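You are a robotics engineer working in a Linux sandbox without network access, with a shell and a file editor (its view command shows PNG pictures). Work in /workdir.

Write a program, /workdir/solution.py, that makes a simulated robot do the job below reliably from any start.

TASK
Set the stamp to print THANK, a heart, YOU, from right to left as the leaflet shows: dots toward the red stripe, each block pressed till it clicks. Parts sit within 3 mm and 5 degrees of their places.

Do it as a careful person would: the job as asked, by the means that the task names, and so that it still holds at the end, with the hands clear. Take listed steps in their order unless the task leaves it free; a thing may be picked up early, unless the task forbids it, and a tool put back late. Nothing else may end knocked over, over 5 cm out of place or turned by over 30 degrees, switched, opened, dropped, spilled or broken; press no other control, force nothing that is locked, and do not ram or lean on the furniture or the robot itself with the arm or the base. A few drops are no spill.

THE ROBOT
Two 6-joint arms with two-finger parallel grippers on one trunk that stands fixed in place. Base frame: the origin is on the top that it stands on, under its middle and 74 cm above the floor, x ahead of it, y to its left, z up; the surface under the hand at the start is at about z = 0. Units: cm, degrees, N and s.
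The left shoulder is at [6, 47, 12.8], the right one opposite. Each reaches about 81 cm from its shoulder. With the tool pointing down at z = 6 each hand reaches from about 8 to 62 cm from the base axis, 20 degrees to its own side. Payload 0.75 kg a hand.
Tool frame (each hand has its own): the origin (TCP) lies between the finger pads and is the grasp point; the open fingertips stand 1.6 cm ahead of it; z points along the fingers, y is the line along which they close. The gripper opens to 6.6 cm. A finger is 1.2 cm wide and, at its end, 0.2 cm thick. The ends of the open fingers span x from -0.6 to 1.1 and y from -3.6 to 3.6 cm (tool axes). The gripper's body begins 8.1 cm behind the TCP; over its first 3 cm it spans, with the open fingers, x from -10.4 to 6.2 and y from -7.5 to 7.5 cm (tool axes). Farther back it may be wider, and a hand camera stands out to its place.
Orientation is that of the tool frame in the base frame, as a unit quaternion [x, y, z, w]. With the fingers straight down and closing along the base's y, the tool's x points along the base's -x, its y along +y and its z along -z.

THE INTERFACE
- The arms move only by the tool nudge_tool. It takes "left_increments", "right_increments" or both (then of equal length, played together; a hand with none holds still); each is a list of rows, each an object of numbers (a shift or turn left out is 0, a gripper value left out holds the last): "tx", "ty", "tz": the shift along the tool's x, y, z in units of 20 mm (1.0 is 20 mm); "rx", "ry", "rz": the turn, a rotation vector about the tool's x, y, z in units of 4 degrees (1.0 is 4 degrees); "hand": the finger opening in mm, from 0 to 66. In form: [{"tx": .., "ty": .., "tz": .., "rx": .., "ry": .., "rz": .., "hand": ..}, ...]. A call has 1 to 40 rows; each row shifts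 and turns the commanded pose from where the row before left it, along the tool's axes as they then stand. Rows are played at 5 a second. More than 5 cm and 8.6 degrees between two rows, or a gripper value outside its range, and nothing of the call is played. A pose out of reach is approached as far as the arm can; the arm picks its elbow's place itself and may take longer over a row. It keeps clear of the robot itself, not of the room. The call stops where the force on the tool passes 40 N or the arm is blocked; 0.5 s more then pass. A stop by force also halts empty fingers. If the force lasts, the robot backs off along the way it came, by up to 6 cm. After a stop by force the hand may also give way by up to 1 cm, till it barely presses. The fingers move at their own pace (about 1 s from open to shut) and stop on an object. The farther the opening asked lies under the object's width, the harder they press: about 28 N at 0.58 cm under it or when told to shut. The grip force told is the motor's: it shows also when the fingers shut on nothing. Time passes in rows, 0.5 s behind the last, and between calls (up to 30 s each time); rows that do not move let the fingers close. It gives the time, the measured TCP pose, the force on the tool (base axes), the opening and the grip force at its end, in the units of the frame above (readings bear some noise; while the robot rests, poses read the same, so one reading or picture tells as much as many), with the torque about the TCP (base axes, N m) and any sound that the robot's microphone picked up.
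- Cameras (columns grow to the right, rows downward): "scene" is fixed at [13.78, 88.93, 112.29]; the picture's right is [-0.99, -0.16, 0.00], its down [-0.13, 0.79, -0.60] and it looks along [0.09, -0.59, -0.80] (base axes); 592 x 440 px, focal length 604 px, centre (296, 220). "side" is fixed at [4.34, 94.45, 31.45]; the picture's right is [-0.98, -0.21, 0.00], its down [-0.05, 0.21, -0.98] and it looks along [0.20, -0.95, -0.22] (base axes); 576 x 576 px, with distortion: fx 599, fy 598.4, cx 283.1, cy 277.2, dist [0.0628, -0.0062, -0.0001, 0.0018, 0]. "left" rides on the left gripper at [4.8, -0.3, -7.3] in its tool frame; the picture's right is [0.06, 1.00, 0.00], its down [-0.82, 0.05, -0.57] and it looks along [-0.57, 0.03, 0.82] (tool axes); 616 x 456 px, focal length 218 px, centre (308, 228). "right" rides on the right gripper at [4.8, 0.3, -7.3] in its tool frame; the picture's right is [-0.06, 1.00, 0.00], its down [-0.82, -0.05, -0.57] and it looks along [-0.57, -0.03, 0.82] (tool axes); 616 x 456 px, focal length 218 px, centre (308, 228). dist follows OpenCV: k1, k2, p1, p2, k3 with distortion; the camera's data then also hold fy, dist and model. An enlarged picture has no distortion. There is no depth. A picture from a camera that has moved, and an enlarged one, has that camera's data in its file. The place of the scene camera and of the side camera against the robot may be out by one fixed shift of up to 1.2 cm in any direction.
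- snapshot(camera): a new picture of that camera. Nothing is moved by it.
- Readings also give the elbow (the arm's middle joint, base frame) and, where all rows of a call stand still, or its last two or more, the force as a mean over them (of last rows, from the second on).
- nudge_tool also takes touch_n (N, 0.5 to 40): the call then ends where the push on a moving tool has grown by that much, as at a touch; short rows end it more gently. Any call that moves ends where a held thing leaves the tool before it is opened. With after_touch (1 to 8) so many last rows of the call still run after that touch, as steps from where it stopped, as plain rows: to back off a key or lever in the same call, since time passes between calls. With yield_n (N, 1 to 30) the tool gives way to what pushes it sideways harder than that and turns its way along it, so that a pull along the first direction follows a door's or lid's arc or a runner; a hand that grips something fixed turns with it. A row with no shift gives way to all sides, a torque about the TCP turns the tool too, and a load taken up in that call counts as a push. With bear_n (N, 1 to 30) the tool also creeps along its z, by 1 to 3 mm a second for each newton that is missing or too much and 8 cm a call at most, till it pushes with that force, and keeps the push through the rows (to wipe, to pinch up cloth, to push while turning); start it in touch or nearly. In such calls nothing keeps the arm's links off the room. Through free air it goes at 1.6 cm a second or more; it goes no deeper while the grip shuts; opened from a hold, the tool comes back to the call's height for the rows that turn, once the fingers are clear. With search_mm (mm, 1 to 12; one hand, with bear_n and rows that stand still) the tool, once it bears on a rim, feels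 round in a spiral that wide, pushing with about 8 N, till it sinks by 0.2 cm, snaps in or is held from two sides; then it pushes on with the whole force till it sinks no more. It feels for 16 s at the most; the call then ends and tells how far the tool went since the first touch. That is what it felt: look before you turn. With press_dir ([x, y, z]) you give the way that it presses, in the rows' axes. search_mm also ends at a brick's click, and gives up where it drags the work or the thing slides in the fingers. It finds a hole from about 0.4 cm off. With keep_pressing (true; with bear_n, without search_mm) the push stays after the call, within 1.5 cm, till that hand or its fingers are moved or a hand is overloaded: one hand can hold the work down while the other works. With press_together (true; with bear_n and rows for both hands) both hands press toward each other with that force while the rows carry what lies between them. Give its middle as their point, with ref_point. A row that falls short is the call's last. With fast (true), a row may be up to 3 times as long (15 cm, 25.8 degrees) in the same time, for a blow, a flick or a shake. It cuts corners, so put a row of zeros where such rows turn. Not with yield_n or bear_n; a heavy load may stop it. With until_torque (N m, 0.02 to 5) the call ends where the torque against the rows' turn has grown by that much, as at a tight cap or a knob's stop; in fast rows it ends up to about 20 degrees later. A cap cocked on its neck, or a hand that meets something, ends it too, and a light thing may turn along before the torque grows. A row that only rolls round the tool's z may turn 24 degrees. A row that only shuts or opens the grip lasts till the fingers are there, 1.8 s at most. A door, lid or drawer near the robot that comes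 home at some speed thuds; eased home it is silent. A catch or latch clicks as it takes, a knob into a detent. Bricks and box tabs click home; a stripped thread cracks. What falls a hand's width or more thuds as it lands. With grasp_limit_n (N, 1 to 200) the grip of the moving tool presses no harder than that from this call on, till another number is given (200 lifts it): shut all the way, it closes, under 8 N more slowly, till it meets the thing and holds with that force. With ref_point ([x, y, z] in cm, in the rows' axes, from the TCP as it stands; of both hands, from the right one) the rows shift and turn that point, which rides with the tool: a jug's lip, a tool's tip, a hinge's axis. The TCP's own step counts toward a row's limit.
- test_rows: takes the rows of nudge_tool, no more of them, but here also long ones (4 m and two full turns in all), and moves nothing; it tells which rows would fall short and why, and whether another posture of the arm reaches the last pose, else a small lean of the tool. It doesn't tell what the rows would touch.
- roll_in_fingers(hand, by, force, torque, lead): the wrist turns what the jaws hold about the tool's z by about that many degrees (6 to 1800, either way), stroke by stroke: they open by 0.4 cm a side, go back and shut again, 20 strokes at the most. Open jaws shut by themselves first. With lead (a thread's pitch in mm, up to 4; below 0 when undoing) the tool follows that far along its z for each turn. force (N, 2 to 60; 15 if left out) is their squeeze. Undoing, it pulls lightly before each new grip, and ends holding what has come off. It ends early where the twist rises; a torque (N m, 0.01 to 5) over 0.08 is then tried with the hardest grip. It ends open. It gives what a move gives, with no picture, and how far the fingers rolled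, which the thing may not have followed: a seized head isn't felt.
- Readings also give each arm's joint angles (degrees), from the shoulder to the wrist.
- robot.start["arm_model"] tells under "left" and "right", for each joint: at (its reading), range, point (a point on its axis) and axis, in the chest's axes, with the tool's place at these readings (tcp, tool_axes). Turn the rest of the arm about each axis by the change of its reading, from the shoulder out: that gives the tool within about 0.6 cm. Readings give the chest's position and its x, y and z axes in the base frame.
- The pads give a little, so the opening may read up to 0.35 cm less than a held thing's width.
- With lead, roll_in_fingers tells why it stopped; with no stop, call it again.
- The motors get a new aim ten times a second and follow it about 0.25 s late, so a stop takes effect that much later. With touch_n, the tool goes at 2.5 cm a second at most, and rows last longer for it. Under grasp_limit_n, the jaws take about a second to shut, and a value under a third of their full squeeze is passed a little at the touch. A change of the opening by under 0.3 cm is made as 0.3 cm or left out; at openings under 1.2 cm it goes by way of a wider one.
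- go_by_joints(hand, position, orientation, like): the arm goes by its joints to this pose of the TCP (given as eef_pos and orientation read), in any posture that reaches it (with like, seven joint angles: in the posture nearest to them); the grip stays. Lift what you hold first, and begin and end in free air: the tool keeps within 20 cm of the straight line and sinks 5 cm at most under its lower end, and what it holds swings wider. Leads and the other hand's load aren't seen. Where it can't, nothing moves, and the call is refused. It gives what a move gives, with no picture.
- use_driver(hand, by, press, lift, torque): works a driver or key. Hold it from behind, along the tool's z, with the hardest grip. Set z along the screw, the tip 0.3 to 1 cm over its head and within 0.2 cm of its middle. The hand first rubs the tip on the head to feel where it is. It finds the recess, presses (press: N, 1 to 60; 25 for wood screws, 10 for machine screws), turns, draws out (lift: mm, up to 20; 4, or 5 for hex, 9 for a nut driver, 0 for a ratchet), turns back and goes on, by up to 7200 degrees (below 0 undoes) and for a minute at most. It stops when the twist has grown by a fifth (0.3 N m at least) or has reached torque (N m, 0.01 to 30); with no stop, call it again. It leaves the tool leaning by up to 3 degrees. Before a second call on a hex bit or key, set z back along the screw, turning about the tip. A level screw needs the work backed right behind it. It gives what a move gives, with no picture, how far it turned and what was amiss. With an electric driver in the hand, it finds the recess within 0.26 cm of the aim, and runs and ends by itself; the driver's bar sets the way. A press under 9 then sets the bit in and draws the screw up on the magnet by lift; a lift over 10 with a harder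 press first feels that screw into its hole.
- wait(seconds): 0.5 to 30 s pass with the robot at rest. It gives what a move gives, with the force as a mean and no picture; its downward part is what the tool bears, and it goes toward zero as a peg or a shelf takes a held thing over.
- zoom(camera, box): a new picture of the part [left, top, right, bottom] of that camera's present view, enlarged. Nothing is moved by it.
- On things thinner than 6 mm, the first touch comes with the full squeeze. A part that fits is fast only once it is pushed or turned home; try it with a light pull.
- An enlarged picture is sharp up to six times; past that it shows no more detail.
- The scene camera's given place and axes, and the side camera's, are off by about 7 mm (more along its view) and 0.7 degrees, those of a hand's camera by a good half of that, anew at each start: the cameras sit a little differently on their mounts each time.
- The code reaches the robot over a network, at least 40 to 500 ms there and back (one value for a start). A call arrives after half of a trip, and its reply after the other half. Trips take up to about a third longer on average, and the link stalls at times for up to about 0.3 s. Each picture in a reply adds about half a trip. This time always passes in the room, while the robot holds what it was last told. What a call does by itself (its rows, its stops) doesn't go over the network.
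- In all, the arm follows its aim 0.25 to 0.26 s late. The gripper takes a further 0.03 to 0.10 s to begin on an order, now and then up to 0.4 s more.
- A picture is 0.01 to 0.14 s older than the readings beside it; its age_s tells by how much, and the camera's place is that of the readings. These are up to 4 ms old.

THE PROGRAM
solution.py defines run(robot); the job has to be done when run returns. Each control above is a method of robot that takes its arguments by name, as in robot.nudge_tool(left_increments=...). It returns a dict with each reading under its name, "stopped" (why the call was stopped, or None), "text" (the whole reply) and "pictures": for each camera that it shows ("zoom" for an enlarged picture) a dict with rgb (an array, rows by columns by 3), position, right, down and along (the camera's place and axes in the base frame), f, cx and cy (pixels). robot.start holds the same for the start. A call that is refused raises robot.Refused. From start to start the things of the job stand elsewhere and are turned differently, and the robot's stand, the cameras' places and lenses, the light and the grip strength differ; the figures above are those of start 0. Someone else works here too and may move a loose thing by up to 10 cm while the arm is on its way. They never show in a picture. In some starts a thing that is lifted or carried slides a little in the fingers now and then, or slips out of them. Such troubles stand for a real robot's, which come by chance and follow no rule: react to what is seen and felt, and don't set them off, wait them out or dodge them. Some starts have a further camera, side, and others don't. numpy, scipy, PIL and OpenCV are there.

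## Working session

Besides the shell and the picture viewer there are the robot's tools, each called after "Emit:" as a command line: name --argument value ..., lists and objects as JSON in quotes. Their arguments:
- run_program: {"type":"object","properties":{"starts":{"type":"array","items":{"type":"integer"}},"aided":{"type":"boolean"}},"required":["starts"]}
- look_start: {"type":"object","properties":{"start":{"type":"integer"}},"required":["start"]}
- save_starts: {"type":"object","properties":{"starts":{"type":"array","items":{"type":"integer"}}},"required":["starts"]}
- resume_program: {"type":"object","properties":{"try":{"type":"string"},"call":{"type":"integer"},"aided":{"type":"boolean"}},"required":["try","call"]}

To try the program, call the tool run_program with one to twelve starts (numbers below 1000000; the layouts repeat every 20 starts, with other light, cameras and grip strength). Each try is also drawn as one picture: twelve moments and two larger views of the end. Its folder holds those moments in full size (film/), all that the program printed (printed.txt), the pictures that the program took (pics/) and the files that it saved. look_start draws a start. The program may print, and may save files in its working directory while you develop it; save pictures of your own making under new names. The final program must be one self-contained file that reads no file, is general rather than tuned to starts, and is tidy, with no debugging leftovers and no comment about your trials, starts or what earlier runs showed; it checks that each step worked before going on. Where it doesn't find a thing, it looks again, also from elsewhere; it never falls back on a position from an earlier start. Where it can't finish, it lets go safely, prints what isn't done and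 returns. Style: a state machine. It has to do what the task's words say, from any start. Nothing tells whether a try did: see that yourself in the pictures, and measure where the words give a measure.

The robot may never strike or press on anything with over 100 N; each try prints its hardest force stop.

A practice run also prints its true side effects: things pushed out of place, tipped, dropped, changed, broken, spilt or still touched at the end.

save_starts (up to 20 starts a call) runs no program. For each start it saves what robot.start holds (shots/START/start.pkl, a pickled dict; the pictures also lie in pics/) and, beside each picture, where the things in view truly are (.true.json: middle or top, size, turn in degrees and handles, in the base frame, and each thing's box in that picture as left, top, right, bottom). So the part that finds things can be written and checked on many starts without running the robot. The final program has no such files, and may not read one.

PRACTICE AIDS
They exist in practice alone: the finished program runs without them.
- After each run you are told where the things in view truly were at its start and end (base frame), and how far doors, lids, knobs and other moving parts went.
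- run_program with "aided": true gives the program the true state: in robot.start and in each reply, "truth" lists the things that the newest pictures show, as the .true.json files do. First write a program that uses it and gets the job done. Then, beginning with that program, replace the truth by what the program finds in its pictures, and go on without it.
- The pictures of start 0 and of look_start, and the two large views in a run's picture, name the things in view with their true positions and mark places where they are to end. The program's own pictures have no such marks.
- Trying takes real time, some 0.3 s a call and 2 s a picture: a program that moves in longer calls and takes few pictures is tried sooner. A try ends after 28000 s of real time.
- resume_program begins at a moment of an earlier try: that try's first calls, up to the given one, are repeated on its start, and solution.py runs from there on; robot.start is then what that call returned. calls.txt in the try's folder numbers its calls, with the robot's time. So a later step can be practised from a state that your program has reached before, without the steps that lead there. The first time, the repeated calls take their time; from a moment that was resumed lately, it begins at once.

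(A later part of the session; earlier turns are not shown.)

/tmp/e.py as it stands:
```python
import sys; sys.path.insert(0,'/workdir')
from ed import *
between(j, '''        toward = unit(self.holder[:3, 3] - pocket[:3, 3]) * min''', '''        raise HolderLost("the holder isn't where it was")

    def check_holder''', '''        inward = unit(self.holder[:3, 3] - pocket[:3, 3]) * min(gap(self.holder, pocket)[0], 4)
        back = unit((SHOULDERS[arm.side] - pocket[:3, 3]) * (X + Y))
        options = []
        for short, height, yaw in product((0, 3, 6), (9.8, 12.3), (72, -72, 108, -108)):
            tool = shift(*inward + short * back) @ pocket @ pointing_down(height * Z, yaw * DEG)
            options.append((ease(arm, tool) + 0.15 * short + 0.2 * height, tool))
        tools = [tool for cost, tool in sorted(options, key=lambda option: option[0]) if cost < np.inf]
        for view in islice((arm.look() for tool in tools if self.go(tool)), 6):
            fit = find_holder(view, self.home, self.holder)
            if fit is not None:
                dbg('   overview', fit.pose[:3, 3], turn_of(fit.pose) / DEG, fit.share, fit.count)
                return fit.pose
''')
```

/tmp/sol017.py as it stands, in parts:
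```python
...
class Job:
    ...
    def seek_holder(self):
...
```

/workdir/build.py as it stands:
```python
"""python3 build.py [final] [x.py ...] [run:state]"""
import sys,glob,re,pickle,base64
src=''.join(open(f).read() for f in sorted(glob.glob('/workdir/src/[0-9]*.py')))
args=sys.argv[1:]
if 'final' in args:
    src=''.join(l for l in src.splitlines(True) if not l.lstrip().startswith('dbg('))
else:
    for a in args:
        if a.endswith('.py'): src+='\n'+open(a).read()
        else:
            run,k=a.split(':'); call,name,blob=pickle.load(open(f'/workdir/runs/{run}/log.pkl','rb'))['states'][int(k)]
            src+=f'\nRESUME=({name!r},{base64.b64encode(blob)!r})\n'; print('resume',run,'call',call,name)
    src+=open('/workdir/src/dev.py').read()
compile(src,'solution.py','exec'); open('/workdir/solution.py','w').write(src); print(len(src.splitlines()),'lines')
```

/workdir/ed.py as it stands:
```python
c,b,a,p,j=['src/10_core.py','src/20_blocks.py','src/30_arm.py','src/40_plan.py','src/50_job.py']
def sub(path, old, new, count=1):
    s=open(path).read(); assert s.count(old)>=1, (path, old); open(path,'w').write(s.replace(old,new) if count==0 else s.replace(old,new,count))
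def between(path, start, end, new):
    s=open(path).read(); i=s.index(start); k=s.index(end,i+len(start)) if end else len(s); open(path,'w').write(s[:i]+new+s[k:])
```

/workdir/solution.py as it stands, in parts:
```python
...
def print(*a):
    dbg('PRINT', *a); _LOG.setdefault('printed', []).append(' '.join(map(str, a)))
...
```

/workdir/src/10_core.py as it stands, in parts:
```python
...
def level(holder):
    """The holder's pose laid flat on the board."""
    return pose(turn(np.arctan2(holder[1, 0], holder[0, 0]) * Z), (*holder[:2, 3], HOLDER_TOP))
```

```bash
cd /workdir; cat >> /tmp/e.py <<'E'
sub(j, '''            return self.seek_holder if isinstance(self.trouble, HolderLost) else self.choose
        if isinstance(self.trouble, HolderLost) or isinstance(self.trouble, BadHold) and self.setbacks % 2 == 0:
            return self.let_go
        return self.carry_on
''', '''            return self.choose
        if isinstance(self.trouble, HolderLost):
            self.misses = MOST_MISSES
        return self.let_go if isinstance(self.trouble, BadHold) and self.setbacks % 2 == 0 else self.carry_on
''')
sub(j, '''                return self.seek_holder if isinstance(self.trouble, HolderLost) else self.choose
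''', '''                return self.choose
''')
sub(j, '''            return self.finish
        new =''', '''            return self.finish
        if isinstance(self.trouble, HolderLost):
            return self.seek_holder
        new =''')
sub(j, '''        self.holder = level(fit.pose)
        return self.survey if''', '''        self.holder, self.trouble = level(fit.pose), None
        return self.survey if''')
sub(j, 'self.misses < 4:', 'self.misses < MOST_MISSES:')
sub(j, '''# ---------------------------------------------------------------- the job

''', '''# ---------------------------------------------------------------- the job

MOST_MISSES = 4  # so often a block may miss its pocket before it is put down and taken anew
MOST_STEPS, MOST_SETBACKS = 150, 16  # for one block


''')
sub(j, 'self.steps < 150 and self.setbacks < 16', 'self.steps < MOST_STEPS and self.setbacks < MOST_SETBACKS')
sub(j, '''    def check_holder(self):
''', '''    def check_holder(self):
        """Makes sure that the holder is where it is thought to be."""
''')
sub(j, '''    def seek_holder(self):
''', '''    def seek_holder(self):
        """Finds the holder roughly: in the fixed camera's picture, else with the hands' cameras."""
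''')
E
python3 /tmp/e.py; python3 build.py; cat src/20_blocks.py; sed -n 100,225p src/10_core.py
```

```text
1975 lines


# ---------------------------------------------------------------- finding blocks

ROUNDING = 0.08
CORNERS = np.array(list(product((-1, 1), repeat=3)))
FACES = np.vstack([np.eye(3), -np.eye(3)])
SEAMS = np.array([(a, b) for a, b in combinations(FACES, 2) if a @ b == 0])  # each edge, by its two faces
SEAM_POINTS = BLOCK * (SEAMS.sum(1)[:, None] + np.cross(SEAMS[:, 0], SEAMS[:, 1])[:, None] * [[-0.6], [0], [0.6]])
FACE_POINTS = BLOCK * np.array([[face + 0.75 * (a * np.roll(face, 1) + b * np.roll(face, 2))
                                 for a, b in product((-1, 1), repeat=2)] for face in FACES])
STANCES = (np.eye(3), turn(np.pi / 2 * Y), turn(np.pi / 2 * X))
SLIGHT_LEANS = [18 * DEG * axis for axis in (0 * Z, X, -X, Y, -Y)]
STEEP_LEANS = [38 * DEG * heading(way) for way in np.arange(0, 360, 45) * DEG]


def block_outline(eye, reach):
    edges = []
    for a, b in SEAMS:
        along, middle = np.cross(a, b), (a + b) * (BLOCK - ROUNDING)
        facing = sorted(unit(eye - face * BLOCK) @ face for face in (a, b))
        if facing[1] > 0 and not 0 < facing[0] < 0.15:
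            out = unit(a + b if facing[0] > 0 else np.cross(along, eye - middle))
            out *= np.sign(out @ (a + b))
            middle, half = middle + ROUNDING * out, along * (BLOCK - 0.15)
            edges.append(Edge(middle - half, middle + half, out, ANY_CHANGE))
    return edges


def edge_field(rgb, free):
    """The sharp edges of a picture, faint or strong alike, as vectors at twice their normal's angle."""
    logs = np.log(blurred(rgb, 0.7) + 12)
    layers = np.dstack([logs.mean(2), 1.2 * (logs[..., 0] - logs[..., 2])])
    field = ((np.gradient(layers, axis=1) + 1j * np.gradient(layers, axis=0)) ** 2).sum(2)
    size = np.sqrt(np.abs(field))
    ridge = np.maximum(size - blurred(size, 2), 0)
    field *= ridge / (0.7 * cv2.dilate(ridge, np.ones((3, 3))) + 0.3 * ridge + 0.006) / (size ** 2 + 1e-9)
    return np.dstack([field.real, field.imag]) * cv2.erode(free.astype(np.uint8), np.ones((5, 5)))[..., None]


def beige(rgb, brown):
    red, green, blue = np.moveaxis(blurred(rgb, 0.7) + 3, 2, 0)
    return (red > 1.02 * blue) & (red < 0.93 * brown * green) & (green > 0.98 * blue) & (red > 0.22 * np.percentile(red, 98))


class Patch(View):
    """The part of a view round a point, seen straight on and made ready to score block poses."""

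    def __init__(self, view, at, span, scale=12):
        along, distance, count = unit(at - view.eye), norm(at - view.eye), int(span * scale)
        right = unit(np.cross(view.pose[:3, 1], along))
        axes = np.column_stack([right, np.cross(along, right), along])
        pixels = view.project(at + (np.indices((count, count)).T - (count - 1) / 2) / scale @ axes[:, :2].T)
        rgb = view.sample(pixels, blurred(view.rgb, 0.4 * view.f / distance / scale))
        super().__init__({"rgb": rgb, "f": scale * distance, "cx": count / 2, "cy": count / 2}, pose(axes, view.eye))
        self.free = view.shows(pixels).astype(np.uint8)
        field, colour = edge_field(rgb, self.free), blurred(beige(rgb, view.brown) | (self.free == 0), 1)
        self.coarse, self.fine = (np.dstack([blurred(field, sigma) * (0.6 + sigma), colour, self.free]).astype(np.float32)
                                  for sigma in (2, 0.8))

    def scores(self, maps, axes, middles):
        """How well a block in each of these poses would explain the edges and colours."""
        facing = np.einsum("ni,nij->nj", self.eye - middles, axes) @ FACES.T - np.tile(BLOCK, 2)
        facing = np.maximum(facing / norm(self.eye - middles)[:, None], 0)
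        sides = facing[:, (SEAMS @ FACES.T).argmax(2)]
        points = np.vstack([SEAM_POINTS.reshape(-1, 3), FACE_POINTS.reshape(-1, 3)])
        pixels = self.project(points @ axes.transpose(0, 2, 1) + middles[:, None])
        values = self.sample(pixels, maps)
        seams, faces = values[:, :36].reshape(-1, 12, 3, 4).mean(2), values[:, 36:].reshape(-1, 6, 4, 4).mean(2)
        runs = (pixels[:, 2:36:3] - pixels[:, :36:3]) @ np.array([1, 1j]) + 1e-6
        matches = -((seams[..., 0] - 1j * seams[..., 1]) * (runs / np.abs(runs)) ** 2).real
        weights = np.abs(runs) * np.where(sides.min(2) > 0, np.minimum(3 * sides.min(2), 0.7), sides.max(2) > 0)
        edges = (weights * matches).sum(1) / (weights * (0.3 + 0.7 * seams[..., 3])).sum(1)
        return edges * (facing * faces[..., 2]).sum(1) / facing.sum(1)

    def climb(self, axes, middles, depth_step, tilt_cost):
        """The best (score, pose) that random steps from the best of these poses lead to."""
        rng, scores = np.random.default_rng(0), self.scores(self.coarse, axes, middles)
        for spread in (1, 1, 1, 0.8, 0.6, 0.45, 0.3, 0.2):
            order = np.argsort(-scores)[:int(3 + 12 * spread)]
            picks = np.r_[order, rng.choice(order, 300)]
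            moves = rng.normal(size=(len(picks), 6)) * spread * (np.arange(len(picks)) >= len(order))[:, None]
            axes = Rotation.from_rotvec(moves[:, :3] * (4, 4, 6) * DEG).as_matrix() @ axes[picks]
            middles = middles[picks] + moves[:, 3:] * (0.12, 0.12, depth_step) @ self.pose[:3, :3].T
            scores = self.scores(self.coarse if spread > 0.7 else self.fine, axes, middles) * (1 - tilt_cost * tilt_of(axes))
        return scores.max(), pose(axes[scores.argmax()], middles[scores.argmax()])


def tilt_of(frame):
    """How far a block is from resting flat on one of its faces."""
    return np.arccos(np.minimum(np.abs(frame[..., 2, :3]).max(-1), 1))


def half_height(frame):
    return np.abs(frame[2, :3]) @ BLOCK


def guess_blocks(view, near, radius, floor, leans=(0 * Z,)):
    """Likely poses of a block within the radius of a point, as (score, pose), the best first.

    floor(points) tells the height that a block would rest on; leans are the tilts to start from.
    """
    patch, steps = Patch(view, near, 2 * radius + 7), np.arange(-radius, radius + 0.01, 0.33)
    spots = near + np.array([(x, y, 0) for x, y in product(steps, steps) if np.hypot(x, y) <= radius])
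    guesses = []
    for stance, lean in product(STANCES, leans):
        around = np.mean([floor(spots + 2 * norm(lean) * way) for way in (X, -X, Y, -Y)], 0)
        spots[:, 2] = half_height(stance) + around + 0.4 * norm(lean)
        turned = np.array([turn(lean) @ turn(yaw * Z) @ stance for yaw in np.arange(0, 180, 12) * DEG])
        guesses.append(patch.climb(np.repeat(turned, len(spots), 0), np.tile(spots, (len(turned), 1)), 0.0, 0.3))
    return sorted(guesses, key=lambda guess: -guess[0])


def fit_block(view, guess, boxes=(), trust=(6 * DEG, 6 * DEG, 0.3), slack=0.15):
    scale = view.f / norm(guess[:3, 3] - view.eye)
    reaches = [max(2, round(share * slack * scale)) for share in (1, 0.6, 0.4, 0.3)]
    return fit_edges(view, guess, block_outline, reaches, 0.08, boxes, trust)


def squared(frame, axis):
    """The pose turned so that the nearest of its axes lies along this one."""
    nearest = frame[:3, np.abs(axis @ frame[:3, :3]).argmax()]
    lean = np.cross(nearest * np.sign(nearest @ axis), axis)
    return pose(turn(unit(lean) * np.arcsin(norm(lean))) @ frame[:3, :3], frame[:3, 3])


def rested(view, fit, boxes):
    """A fitted pose laid flat, if it is nearly so and the picture agrees."""
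    if tilt_of(fit.pose) > 11 * DEG:
        return fit.pose
    flat = fit_block(view, squared(fit.pose, Z), boxes, trust=(0.3 * DEG, 6 * DEG, 0.3))
    return squared(flat.pose, Z) if flat.share > fit.share - 0.2 or tilt_of(fit.pose) < 5 * DEG else fit.pose


def is_pocket(view, frame, floor):
    """Whether what fits like a block on the holder has the colour of the holder's empty pockets."""
    pixels = view.project(carry(frame, BLOCK * list(product(np.linspace(-0.7, 0.7, 5), repeat=3))))
    red, green, _ = (view.sample(pixels, blurred(view.rgb, 1)) + 3).T
    return floor(frame[:3, 3]) > BOARD_TOP and np.median(red / green) > 0.885 * view.brown


def locate_block(view, near, floor, boxes, expected=(), radius=1.7):
    """The exact pose of the resting block that a close picture shows near a point, or None."""
    patch = Patch(view, near, 10)
    likely = [patch.climb(frame[None, :3, :3], frame[None, :3, 3], 0.1, 0.3) for frame in expected]
    likely = [(score + 0.05, frame) for score, frame in likely]
    best, best_merit = None, 0.0
    for leans in (SLIGHT_LEANS, STEEP_LEANS):
        for score, guess in guess_blocks(view, near, radius, floor, leans)[:6] + likely:
            fit = fit_block(view, guess, boxes)
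            merit = fit.share + score - 0.3 * tilt_of(fit.pose) - 0.2 * gap(fit.pose, guess)[0]
            plausible = score > 0.35 and fit.share > max(0.58, 1.16 - score) and fit.count > 70
            if plausible and merit > best_merit and not is_pocket(view, fit.pose, floor):
                best, best_merit = fit, merit
        if best_merit > 1.3:
            break
    return None if best is None else rested(view, best, boxes)


def track_block(view, guess, boxes):
    """The exact pose of a resting block that is near the guessed one, or None."""
    rng = np.random.default_rng(0)
    axes = Rotation.from_rotvec(rng.normal(size=(3000, 3)) * 7 * DEG).as_matrix() @ guess[:3, :3]
    score, frame = Patch(view, guess[:3, 3], 9).climb(axes, guess[:3, 3] + rng.normal(size=(3000, 3)) * 0.3, 0.12, 0.0)
    fits = [fit_block(view, start, boxes, slack=0.12) for start in (guess, frame, pose(guess[:3, :3], frame[:3, 3]))]
    fit = max(fits, key=lambda fit: fit.share + fit.count / 500 - gap(fit.pose, guess)[1])
    return rested(view, fit, boxes) if score > 0.35 and fit.share > 0.62 and fit.count > 60 else None


def overflow(view, frame):
    """The share of a band round a block's outline that still has the block's colour."""
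    masks = []
    for grow in (-0.15, 0.04, 0.2):
        outline = cv2.convexHull(view.project(carry(frame, CORNERS * (BLOCK + grow))).astype(np.int32))
        masks.append(cv2.fillConvexPoly(np.zeros(view.free.shape, np.uint8), outline, 1))
    if not masks[0].any():
        return 1.0
    own = np.median(view.rgb[masks[0] > 0][::20], axis=0)
    band = np.log((view.rgb[masks[2] > masks[1]] + 5) / (own + 5))
    return ((np.ptp(band, axis=1) < 0.1) & (np.abs(band[:, 0]) < 0.35)).sum() / (len(band) + 1)


def find_held(view, tool, held, boxes):
    """The pose, in the tool's axes, of a block that may have slid or turned between the fingers, or None."""
    def best(starts):
        fits = (fit_block(view, start, boxes, slack=0.1) for start in starts)
        return max(((fit.share + min(fit.count, 200) / 500 - 1.5 * overflow(view, fit.pose)
                     - 0.3 * gap(fit.pose, tool @ held)[1], fit) for fit in fits), key=lambda pair: pair[0])

    def far_starts():
        patch = Patch(view, carry(tool, held[:3, 3]), 8, scale=20)
        middles = carry(tool, held[:3, 3] + list(product(np.arange(-1.2, 1.21, 0.06), [0], np.arange(-1.5, 1.21, 0.1))))
        for angle in np.arange(-60, 61, 6) * DEG:
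            axes = tool[:3, :3] @ turn(angle * Y) @ held[:3, :3]
            middle = middles[patch.scores(patch.fine, np.tile(axes, (len(middles), 1, 1)), middles).argmax()]
            yield from (pose(axes, middle + nearer * unit(view.eye - middle)) for nearer in (0, 0.15, 0.3))

    view.free[:] = 1  # the fingers hide nothing that lies between them
    held = shift(y=-held[1, 3]) @ squared(held, Y)
    merit, fit = best(tool @ shift(x, 0, z) @ held for x, z in product((0, -0.08, 0.08), (0, -0.13, 0.13, 0.26, 0.4, 0.55)))
    if merit < 1.05:
        far_merit, far_fit = best(far_starts())
        fit = far_fit if far_merit > merit + 0.05 else fit
    found = inverse(tool) @ fit.pose
    dbg('      held fit', fit.share, fit.count, merit)
    return found if fit.share > 0.62 and fit.count > 80 and abs(found[1, 3]) < 0.3 else None


def overlaps(frame, boxes):
    """Whether a block in this pose would reach well into one of the boxes."""
    core = carry(frame, np.vstack([CORNERS, FACES]) * (BLOCK - 0.5))
    return any(box_distance(core, *box).min() < 0 for box in boxes)


def like(frame, model):
    """The same block pose, with its axes named as nearly as possible like the model's."""
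    flips = [np.diag([*signs, 1.0]) for signs in ((1, 1, 1), (1, -1, -1), (-1, 1, -1), (-1, -1, 1))]
    return min((frame @ flip for flip in flips), key=lambda option: gap(option, model)[1])


def find_board(views, holder, step=0.25):
    """The blue board round the holder as a box (pose, half sizes), from all the views together."""
    flat = step * (np.indices((560, 360)).T - (280, 180))
    points = carry(holder, np.dstack([flat, np.full(flat.shape[:2], BOARD_TOP - HOLDER_TOP)]))
    votes = np.zeros(flat.shape[:2])
    for view in views:
        pixels = view.project(points)
        red, _, blue = np.moveaxis(view.sample(pixels, blurred(view.rgb, 1)), 2, 0)
        steep = view.shows(pixels) * np.maximum(unit(view.eye - points)[..., 2] - 0.4, 0)
        votes += steep * np.where(blue > 1.1 * red + 6, 1.0, np.where(red > 60, -1.0, 0.0))
    blue = cv2.morphologyEx((votes > 0).astype(np.uint8), cv2.MORPH_OPEN, np.ones((9, 9)))
    _, labels, stats, _ = cv2.connectedComponentsWithStats(blue)
    if len(stats) < 2 or stats[1:, 4].max() * step ** 2 < 500:
        return None
    cells = flat[labels == 1 + stats[1:, 4].argmax()].astype(np.float32)
    angle = ((cv2.minAreaRect(cells)[2] + 45) % 90 - 45) * DEG
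    low, high = np.percentile(cells @ turn(angle * Z)[:2, :2], (2, 98), axis=0)
    middle = holder @ pose(turn(angle * Z)) @ shift(*(low + high) / 2, BOARD_TOP / 2 - HOLDER_TOP)
    return middle, np.r_[(high - low) / 2 / 0.96, BOARD_TOP / 2]


def spot_blocks(view, region, floor, step=0.12):
    """The rough poses of the blocks in a wide picture, as (score, pose); region(points) tells where to look."""
    spread = int(1.1 * view.eye[2] / step)
    points = np.dstack([step * (np.indices((2 * spread,) * 2).T - spread) + view.eye[:2], np.full((2 * spread,) * 2, 2.0)])
    pixels = view.project(points)
    rgb = view.sample(pixels, blurred(view.rgb, 0.4 * view.f / view.eye[2] * step))
    field = edge_field(rgb, view.shows(pixels)) * cv2.dilate(beige(rgb, view.brown).astype(np.uint8), np.ones((5, 5)))[..., None]
    corners = blurred(norm(field), 1.2 / step) - norm(blurred(field, 1.2 / step))
    peaks = np.argwhere((corners == cv2.dilate(corners, np.ones((13, 13)))) & (corners > 0.035))
    seeds = points[tuple(peaks.T)]
    seeds = seeds[region(seeds) & view.shows(view.project(seeds))]
    guesses = [guess_blocks(view, seed, 1.7, floor)[0] for seed in seeds]
    found = []
    for score, frame in sorted(guesses, key=lambda guess: -guess[0]):
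        if score > 0.36 and all(gap(frame, other)[0] > 1.9 for _, other in found):
            found.append((score, frame))
    return found


# ---------------------------------------------------------------- reading letters

# The raised strokes, mirrored as type is, on a grid from -1 to 1 each way.
STROKES = {
    "T": [[(-1, 1), (1, 1)], [(0, 1), (0, -1)]],
    "H": [[(-1, -1), (-1, 1)], [(1, -1), (1, 1)], [(-1, 0), (1, 0)]],
    "A": [[(-1, -1), (0, 1), (1, -1)], [(-0.6, -0.35), (0.6, -0.35)]],
    "N": [[(1, -1), (1, 1), (-1, -1), (-1, 1)]],
    "K": [[(1, -1), (1, 1)], [(-1, 1), (1, -0.15)], [(0.4, 0.2), (-1, -1)]],
    "heart": [[(0, -0.9), (-1.1, 0.2), (-1, 0.7), (-0.55, 0.85), (0, 0.6), (0.55, 0.85), (1, 0.7), (1.1, 0.2), (0, -0.9)]],
    "Y": [[(-1, 1), (0, 0), (1, 1)], [(0, 0), (0, -1)]],
    "O": [[(np.cos(angle), np.sin(angle)) for angle in np.arange(13) * 30 * DEG]],
    "U": [[(-1, 1), (-1, -0.45), (-0.65, -0.9), (0, -1.03), (0.65, -0.9), (1, -0.45), (1, 1)]],
    "E": [[(-1, 1), (1, 1), (1, -1), (-1, -1)], [(-0.55, 0), (1, 0)]],
    "L": [[(1, 1), (1, -1), (-1, -1)]],
    "V": [[(-1, 1), (0, -1), (1, 1)]],
}
DOT = np.array([0, -0.88, BLOCK[2] + 0.03])
FACE_STEP, FACE_MIDDLE = 0.03, np.array([28, 38])


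def letter_picture(letter, eye):
    """Where a raised letter hides its block's end from an eye, which is given in the block's axes."""
    picture = np.zeros(2 * FACE_MIDDLE[::-1] + 1, np.uint8)
    for stroke, height in product(STROKES[letter], np.linspace(0, RELIEF, 6)):
        points = np.array(stroke) * (0.53, 0.61) + (0, 0.26) - height * eye[:2] / (eye[2] - BLOCK[2])
        line = [np.round(8 * (points / FACE_STEP + FACE_MIDDLE)).astype(np.int32)]
        cv2.polylines(picture, line, False, 1, 6, shift=3)
        if letter == "heart":
            cv2.fillPoly(picture, line, 1, shift=3)
    return blurred(picture, 1)


def face_picture(view, frame):
    """The colours of a block's +z end, against its own light parts, and the share of it in view."""
    flat = FACE_STEP * (np.indices(2 * FACE_MIDDLE + 1).T - FACE_MIDDLE)
    pixels = view.project(carry(frame, np.dstack([flat, np.full(flat.shape[:2], BLOCK[2])])))
    rgb = blurred(view.sample(pixels), 0.8) + 3
    return rgb / np.percentile(rgb[4:-4, 4:-4], 80, axis=(0, 1)), view.shows(pixels).mean()


Reading = namedtuple("Reading", "pose letter")


def read_block(view, frame):
    """What a picture tells of a block: its pose with z out of the letter's end, and the letter.

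    The letter is None if only the blank end shows or the strokes are unclear. If the picture
    tells nothing of either end, None is returned.
    """
    if carry(inverse(frame), view.eye)[2] < 0:
        frame = frame @ pose(turn(np.pi * X))
    if unit(carry(inverse(frame), view.eye) - BLOCK[2] * Z)[2] < 0.25:
        return None
    colours, share = face_picture(view, frame)
    inner = colours[5:-5, 5:-5]
    red = blurred(inner[..., 0] > 1.6 * inner[..., 1], 4)
    if share < 0.9:
        return None
    if red.max() < 0.3:
        blank = (inner[..., 0] < 0.55).mean() < 0.03
        return Reading(frame @ pose(turn(np.pi * X)), None) if blank else None
    if red.argmax() > red.size / 2:
        frame, colours = frame @ pose(turn(np.pi * Z)), colours[::-1, ::-1]
    dark = np.clip((0.8 - colours[12:-3, 3:-3, 0]) / 0.3, 0, 1)
    eye = carry(inverse(frame), view.eye)
    matches = sorted((cv2.matchTemplate(letter_picture(letter, eye)[9:], dark.astype(np.float32), cv2.TM_CCOEFF_NORMED).max(), letter)
                     for letter in STROKES)
    (second, _), (best, letter) = matches[-2:]
    return Reading(frame, letter if best > 0.75 and 1 - second > 1.8 * (1 - best) else None)

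# ---------------------------------------------------------------- pictures and edge fitting

def blurred(image, sigma):
    return cv2.GaussianBlur(image.astype(np.float32), (0, 0), sigma)


def camera_pose(picture):
    u, _, vt = np.linalg.svd(np.column_stack([picture["right"], picture["down"], picture["along"]]))
    return pose(u @ vt, picture["position"])


class View:
    """A picture, the pose of its camera, and a mask of what the hand's own fingers leave free."""

    def __init__(self, picture, frame, brown=1.7):
        self.rgb = picture["rgb"].astype(np.float32)
        self.pose = frame
        self.brown = brown  # the holder's red over its green, to this camera
        self.f = picture["f"]
        self.centre = np.array([picture["cx"], picture["cy"]]) - 0.5
        self.size = np.array(self.rgb.shape[1::-1])
        self.free = np.ones(self.rgb.shape[:2], np.uint8)

    @property
    def eye(self):
        return self.pose[:3, 3]

    def project(self, points):
        local = (np.asarray(points, float) - self.eye) @ self.pose[:3, :3]
        return self.centre + self.f * local[..., :2] / np.maximum(local[..., 2:], 1e-3)

    def on_plane(self, pixels, height):
        flat = (np.asarray(pixels, float) - self.centre) / self.f
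        rays = flat @ self.pose[:3, :2].T + self.pose[:3, 2]
        return self.eye + rays * (height - self.eye[2]) / np.minimum(rays[..., 2:], -1e-3)

    def sample(self, pixels, image=None):
        image = self.rgb if image is None else image
        where = pixels.reshape(len(pixels), -1, 2).astype(np.float32)
        values = cv2.remap(image, where, None, cv2.INTER_LINEAR, borderMode=cv2.BORDER_REPLICATE)
        return values.reshape(pixels.shape[:-1] + image.shape[2:])

    def shows(self, pixels, margin=2):
        inside = ((pixels >= margin) & (pixels <= self.size - 1 - margin)).all(-1)
        index = np.clip(pixels, 0, self.size - 1).astype(int)
        return inside & (self.free[index[..., 1], index[..., 0]] > 0)

    def cover(self, corners):
        outline = cv2.convexHull(np.clip(self.project(corners), -2e4, 2e4).astype(np.int32))
        cv2.fillConvexPoly(self.free, outline, 0)


# An edge runs from a to b. Crossing it toward `out`, the colour changes as `tint` says.
Edge = namedtuple("Edge", "a b out tint")
Fit = namedtuple("Fit", "pose share count weight")
ANY_CHANGE, LESS_RED, BLUER, DARKER, BRIGHTER = (0, 0, 0), (-1, 1, 0), (-1, 0, 1), (-0.5, -0.3, -0.2), (0.2, 0.3, 0.5)


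def edge_points(edges, spacing):
    a, b, out, tint = (np.array(column, float) for column in zip(*edges))
    counts = np.maximum(4, norm(b - a) / spacing).astype(int)
    which = np.repeat(np.arange(len(edges)), counts)
    share = np.concatenate([(np.arange(n) + 0.5) / n for n in counts])[:, None]
    return a[which] + share * (b - a)[which], unit(b - a)[which], out[which], tint[which]


def find_edges(view, pixels, normals, tints, reach):
    """Where the colour changes most as expected along each normal, and whether it does at all."""
    steps = np.arange(-reach - 1, reach + 1.01, 0.5)
    lines = pixels[:, None] + steps[:, None] * normals[:, None]
    sideways = 1.5 * normals[:, None, ::-1] * (1, -1)
    profile = sum(view.sample(lines + k * sideways) for k in (-1, 0, 1)) / 3
    level = (profile[:, 4:] + profile[:, :-4]) / 2 if reach >= 8 else profile.mean(1, keepdims=True)
    change = (profile[:, 4:] - profile[:, :-4]) / (level + 10)
    strength = np.where(tints.any(1)[:, None], (change * tints[:, None]).sum(2), 2 * norm(change))
    best = strength.argmax(1)
    inner = np.clip(best, 1, strength.shape[1] - 2)
    before, peak, after = (strength[np.arange(len(best)), inner + k] for k in (-1, 0, 1))
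    offsets = steps[2:-2][inner] + 0.25 * (before - after) / np.minimum(before - 2 * peak + after, -1e-6)
    return pixels + offsets[:, None] * normals, (best == inner) & (peak > 0.12)


def fit_edges(view, frame, outline, reaches, spacing, boxes=(), trust=(np.inf,) * 3):
    """Moves a thing's pose till its edges lie on those in the picture.

    outline(eye, reach) lists the edges to use, boxes may hide some of them, and trust tells how
    far the given pose may be out (tilt, turn about the upright, distance).
    """
    guess, pull = frame, np.repeat(1 / np.square(trust), (2, 1, 3))
    fit = Fit(frame, 0.0, 0, np.zeros((6, 6)))
    for reach in reaches:
        points, along, out, tints = edge_points(outline(carry(inverse(frame), view.eye), reach), spacing)
        placed = carry(frame, points)
        pixels = view.project(placed)
        seen = view.shows(pixels)
        for box in boxes:
            seen &= ~box_hides(view.eye, placed, *box)
        if seen.sum() < 12:
            return Fit(frame, 0.0, 0, fit.weight)
        points, pixels = points[seen], pixels[seen]
        normals = unit(view.project(carry(frame, points + 0.01 * along[seen])) - pixels)[:, ::-1] * (1, -1)
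        outward = view.project(carry(frame, points + 0.01 * out[seen])) - pixels
        normals *= np.where((outward * normals).sum(1) < 0, -1, 1)[:, None]
        found, good = find_edges(view, pixels, normals, tints[seen], reach)
        good &= view.shows(found)
        points, found, normals = points[good], found[good], normals[good]
        for step in range(6):
            placed = carry(frame, points)
            local = (placed - view.eye) @ view.pose[:3, :3]
            errors = ((view.project(placed) - found) * normals).sum(1)
            slopes = np.column_stack([normals, -(normals * local[:, :2]).sum(1) / local[:, 2]])
            slopes = view.f / local[:, 2:] * slopes @ view.pose[:3, :3].T
            slopes = np.hstack([np.cross(placed - frame[:3, 3], slopes), slopes])
            scale = max(0.7, reach / (2 + step))
            weights = 1 / (1 + (errors / scale) ** 2) ** 2 / (3 * scale) ** 2
            weight = slopes.T @ (slopes * weights[:, None])
            strayed = np.r_[turn_of(frame @ inverse(guess)), frame[:3, 3] - guess[:3, 3]]
            move = -np.linalg.solve(weight + np.diag(pull + np.repeat([30, 0.1], 3)),
                                    slopes.T @ (weights * errors) + pull * strayed)
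            frame = pose(turn(move[:3]) @ frame[:3, :3], frame[:3, 3] + move[3:])
        count = int((np.abs(errors) < 1.2).sum())
        fit = Fit(frame, count / seen.sum(), count, weight)
    return fit
```

```bash
cd /workdir; cat > lint.py <<'E'
import ast,sys,re,collections
s=open('solution.py').read(); t=ast.parse(s)
names=collections.Counter(re.findall(r'[A-Za-z_]\w*',s))
for n in ast.walk(t):
    if isinstance(n,(ast.FunctionDef,ast.ClassDef)) and names[n.name]<2 and not n.name.startswith('__'): print('unused def',n.name)
    if isinstance(n,ast.FunctionDef):
        st={x.id for x in ast.walk(n) if isinstance(x,ast.Name) and isinstance(x.ctx,ast.Store)}|{a.arg for a in n.args.args}
        ld={x.id for x in ast.walk(n) if isinstance(x,ast.Name) and isinstance(x.ctx,ast.Load)}
        if st-ld-{'_','self'}: print('unused in',n.name,st-ld-{'_','self'})
for n in t.body:
    if isinstance(n,ast.Assign):
        for x in ast.walk(n.targets[0]):
            if isinstance(x,ast.Name) and names[x.id]<2: print('unused const',x.id)
sa={x.attr for x in ast.walk(t) if isinstance(x,ast.Attribute) and isinstance(x.ctx,ast.Store)}; la={x.attr for x in ast.walk(t) if isinstance(x,ast.Attribute) and isinstance(x.ctx,ast.Load)}
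print('attrs never read',sa-la)
W=int(sys.argv[1]) if len(sys.argv)>1 else 120
L=[(i+1,l) for i,l in enumerate(s.splitlines()) if len(l)>W]; print(len(L),'long lines')
for i,l in L: print(i,len(l),l)
print('dbg' in s,'truth' in s,'open(' in s)
E
python3 build.py final; python3 lint.py 120
```

```text
1873 lines
unused in block_outline {'reach'}
unused def run
unused const DOT
attrs never read set()
31 long lines
309 124     fits = [] if expected is None else [fit_holder(view, expected @ shift(x=slide), filled) for slide in (0, -PITCH, PITCH)]
378 125     return (red > 1.02 * blue) & (red < 0.93 * brown * green) & (green > 0.98 * blue) & (red > 0.22 * np.percentile(red, 98))
393 122         self.coarse, self.fine = (np.dstack([blurred(field, sigma) * (0.6 + sigma), colour, self.free]).astype(np.float32)
420 125             scores = self.scores(self.coarse if spread > 0.7 else self.fine, axes, middles) * (1 - tilt_cost * tilt_of(axes))
535 124     merit, fit = best(tool @ shift(x, 0, z) @ held for x, z in product((0, -0.08, 0.08), (0, -0.13, 0.13, 0.26, 0.4, 0.55)))
579 123     points = np.dstack([step * (np.indices((2 * spread,) * 2).T - spread) + view.eye[:2], np.full((2 * spread,) * 2, 2.0)])
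582 129     field = edge_field(rgb, view.shows(pixels)) * cv2.dilate(beige(rgb, view.brown).astype(np.uint8), np.ones((5, 5)))[..., None]
604 123     "heart": [[(0, -0.9), (-1.1, 0.2), (-1, 0.7), (-0.55, 0.85), (0, 0.6), (0.55, 0.85), (1, 0.7), (1.1, 0.2), (0, -0.9)]],
661 134     matches = sorted((cv2.matchTemplate(letter_picture(letter, eye)[9:], dark.astype(np.float32), cv2.TM_CCOEFF_NORMED).max(), letter)
729 121         xs = np.linspace(min(-0.6, -0.3 - 0.38 * min(back, 6)), 0.9 + 0.25 * back + 0.3 * (back > 4), 3 + 2 * (back > 2))
1024 122             fit = fit_edges(view, self.tool, finger_outline(self.width), reaches, 0.08, trust=(0.3 * DEG, 0.3 * DEG, 1.0))
1035 130     for distance, yaw, lean_way, lean, short in ((18, 40, 0, 0, -2), (24, 90, 0, 0, 4), (20, 130, 90, 30, 0), (17, 180, 0, 20, 3),
1036 134                                                  (30, 180, 0, 20, 0), (20, 230, -90, 30, 0), (17, 270, 0, 0, 3), (24, 320, 0, 0, -2)):
1106 130     if cost == np.inf or any(distance < 2 and angle < 10 * DEG for distance, angle in (gap(tools[0], bar) for bar in arm.barred)):
1120 126         middle, span = frame[:3, 3] + (closing == 2) * RELIEF / 2 * frame[:3, 2], 2 * BLOCK[closing] + (closing == 2) * RELIEF
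1146 128         for frame in sorted((shift(*spot) @ frame for frame in turned), key=lambda frame: ease(grasp.arm, frame @ to_tool))[:8]:
1148 137             options.append((clearance_cost(grasp.arm, (tool, tool @ shift(z=-APPROACH), shift(z=LIFT) @ tool), balls, obstacles), frame))
1163 131             if 5 * DEG < slope - lean < 60 * DEG and arm.reaches(tool, 3 * DEG) and min(obstacles.room(arm.side, tool, balls)) > 3:
1251 134             known = any(norm(at - block.at) < 1.8 for block in self.blocks) or any(norm(at - spot) < 2.5 for spot in self.empty_spots)
1283 122             tool = pointing_down((x + offset[0], y + offset[1], 23), yaw + 8 * offset[2] * DEG) @ pose(turn(12 * DEG * Y))
1402 132             sides = [looking_from(np.arctan2(toward[1], toward[0]) + azimuth * DEG, 62) for azimuth in (0, 60, -60, 120, -120, 180)]
1412 122             for side, tool in viewpoints(arm, block.at + 0.3 * Z, self.sides_to_see(block, tried), self.obstacles(block)):
1425 122         taken = self.set_boxes() + [block_box(other.pose) for other in self.blocks if other is not block and other.letter]
1486 121                    for grasp in grasps(arm, frame, self.obstacles(self.block), (45, -45), GRIP_DEPTHS[0], closings=(1,)))
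1518 129             ways = self.ranked([grasp for arm in self.arms for grasp in grasps(arm, frame, self.obstacles(block), leans, depth)])
1631 122         return pocket_pose(self.holder, self.home) @ shift(*self.aside + (height + BLOCK[2]) * Z) @ inverse(self.arm.held)
1721 122             if arm.clicked or norm(arm.force) > hardest or carry(inverse(self.holder) @ arm.tool, FINGERTIP * Z)[2] < 0.2:
1747 123         self.blocks = [other for other in self.blocks if other is not block and not overlaps(other.pose, self.set_boxes())]
1762 124         arm, hand = min(product(self.arms, hands), key=lambda way: ease(way[0], self.seat(self.home) @ shift(z=3) @ way[1]))
1867 121             self.faults.append(f"not set: {', '.join(MESSAGE[self.home:])} ({self.trouble or 'it took too many steps'})")
1868 121         print("Not done: " + "; ".join(self.faults) if self.faults else "All nine blocks are set, and each has clicked.")
False False False
```

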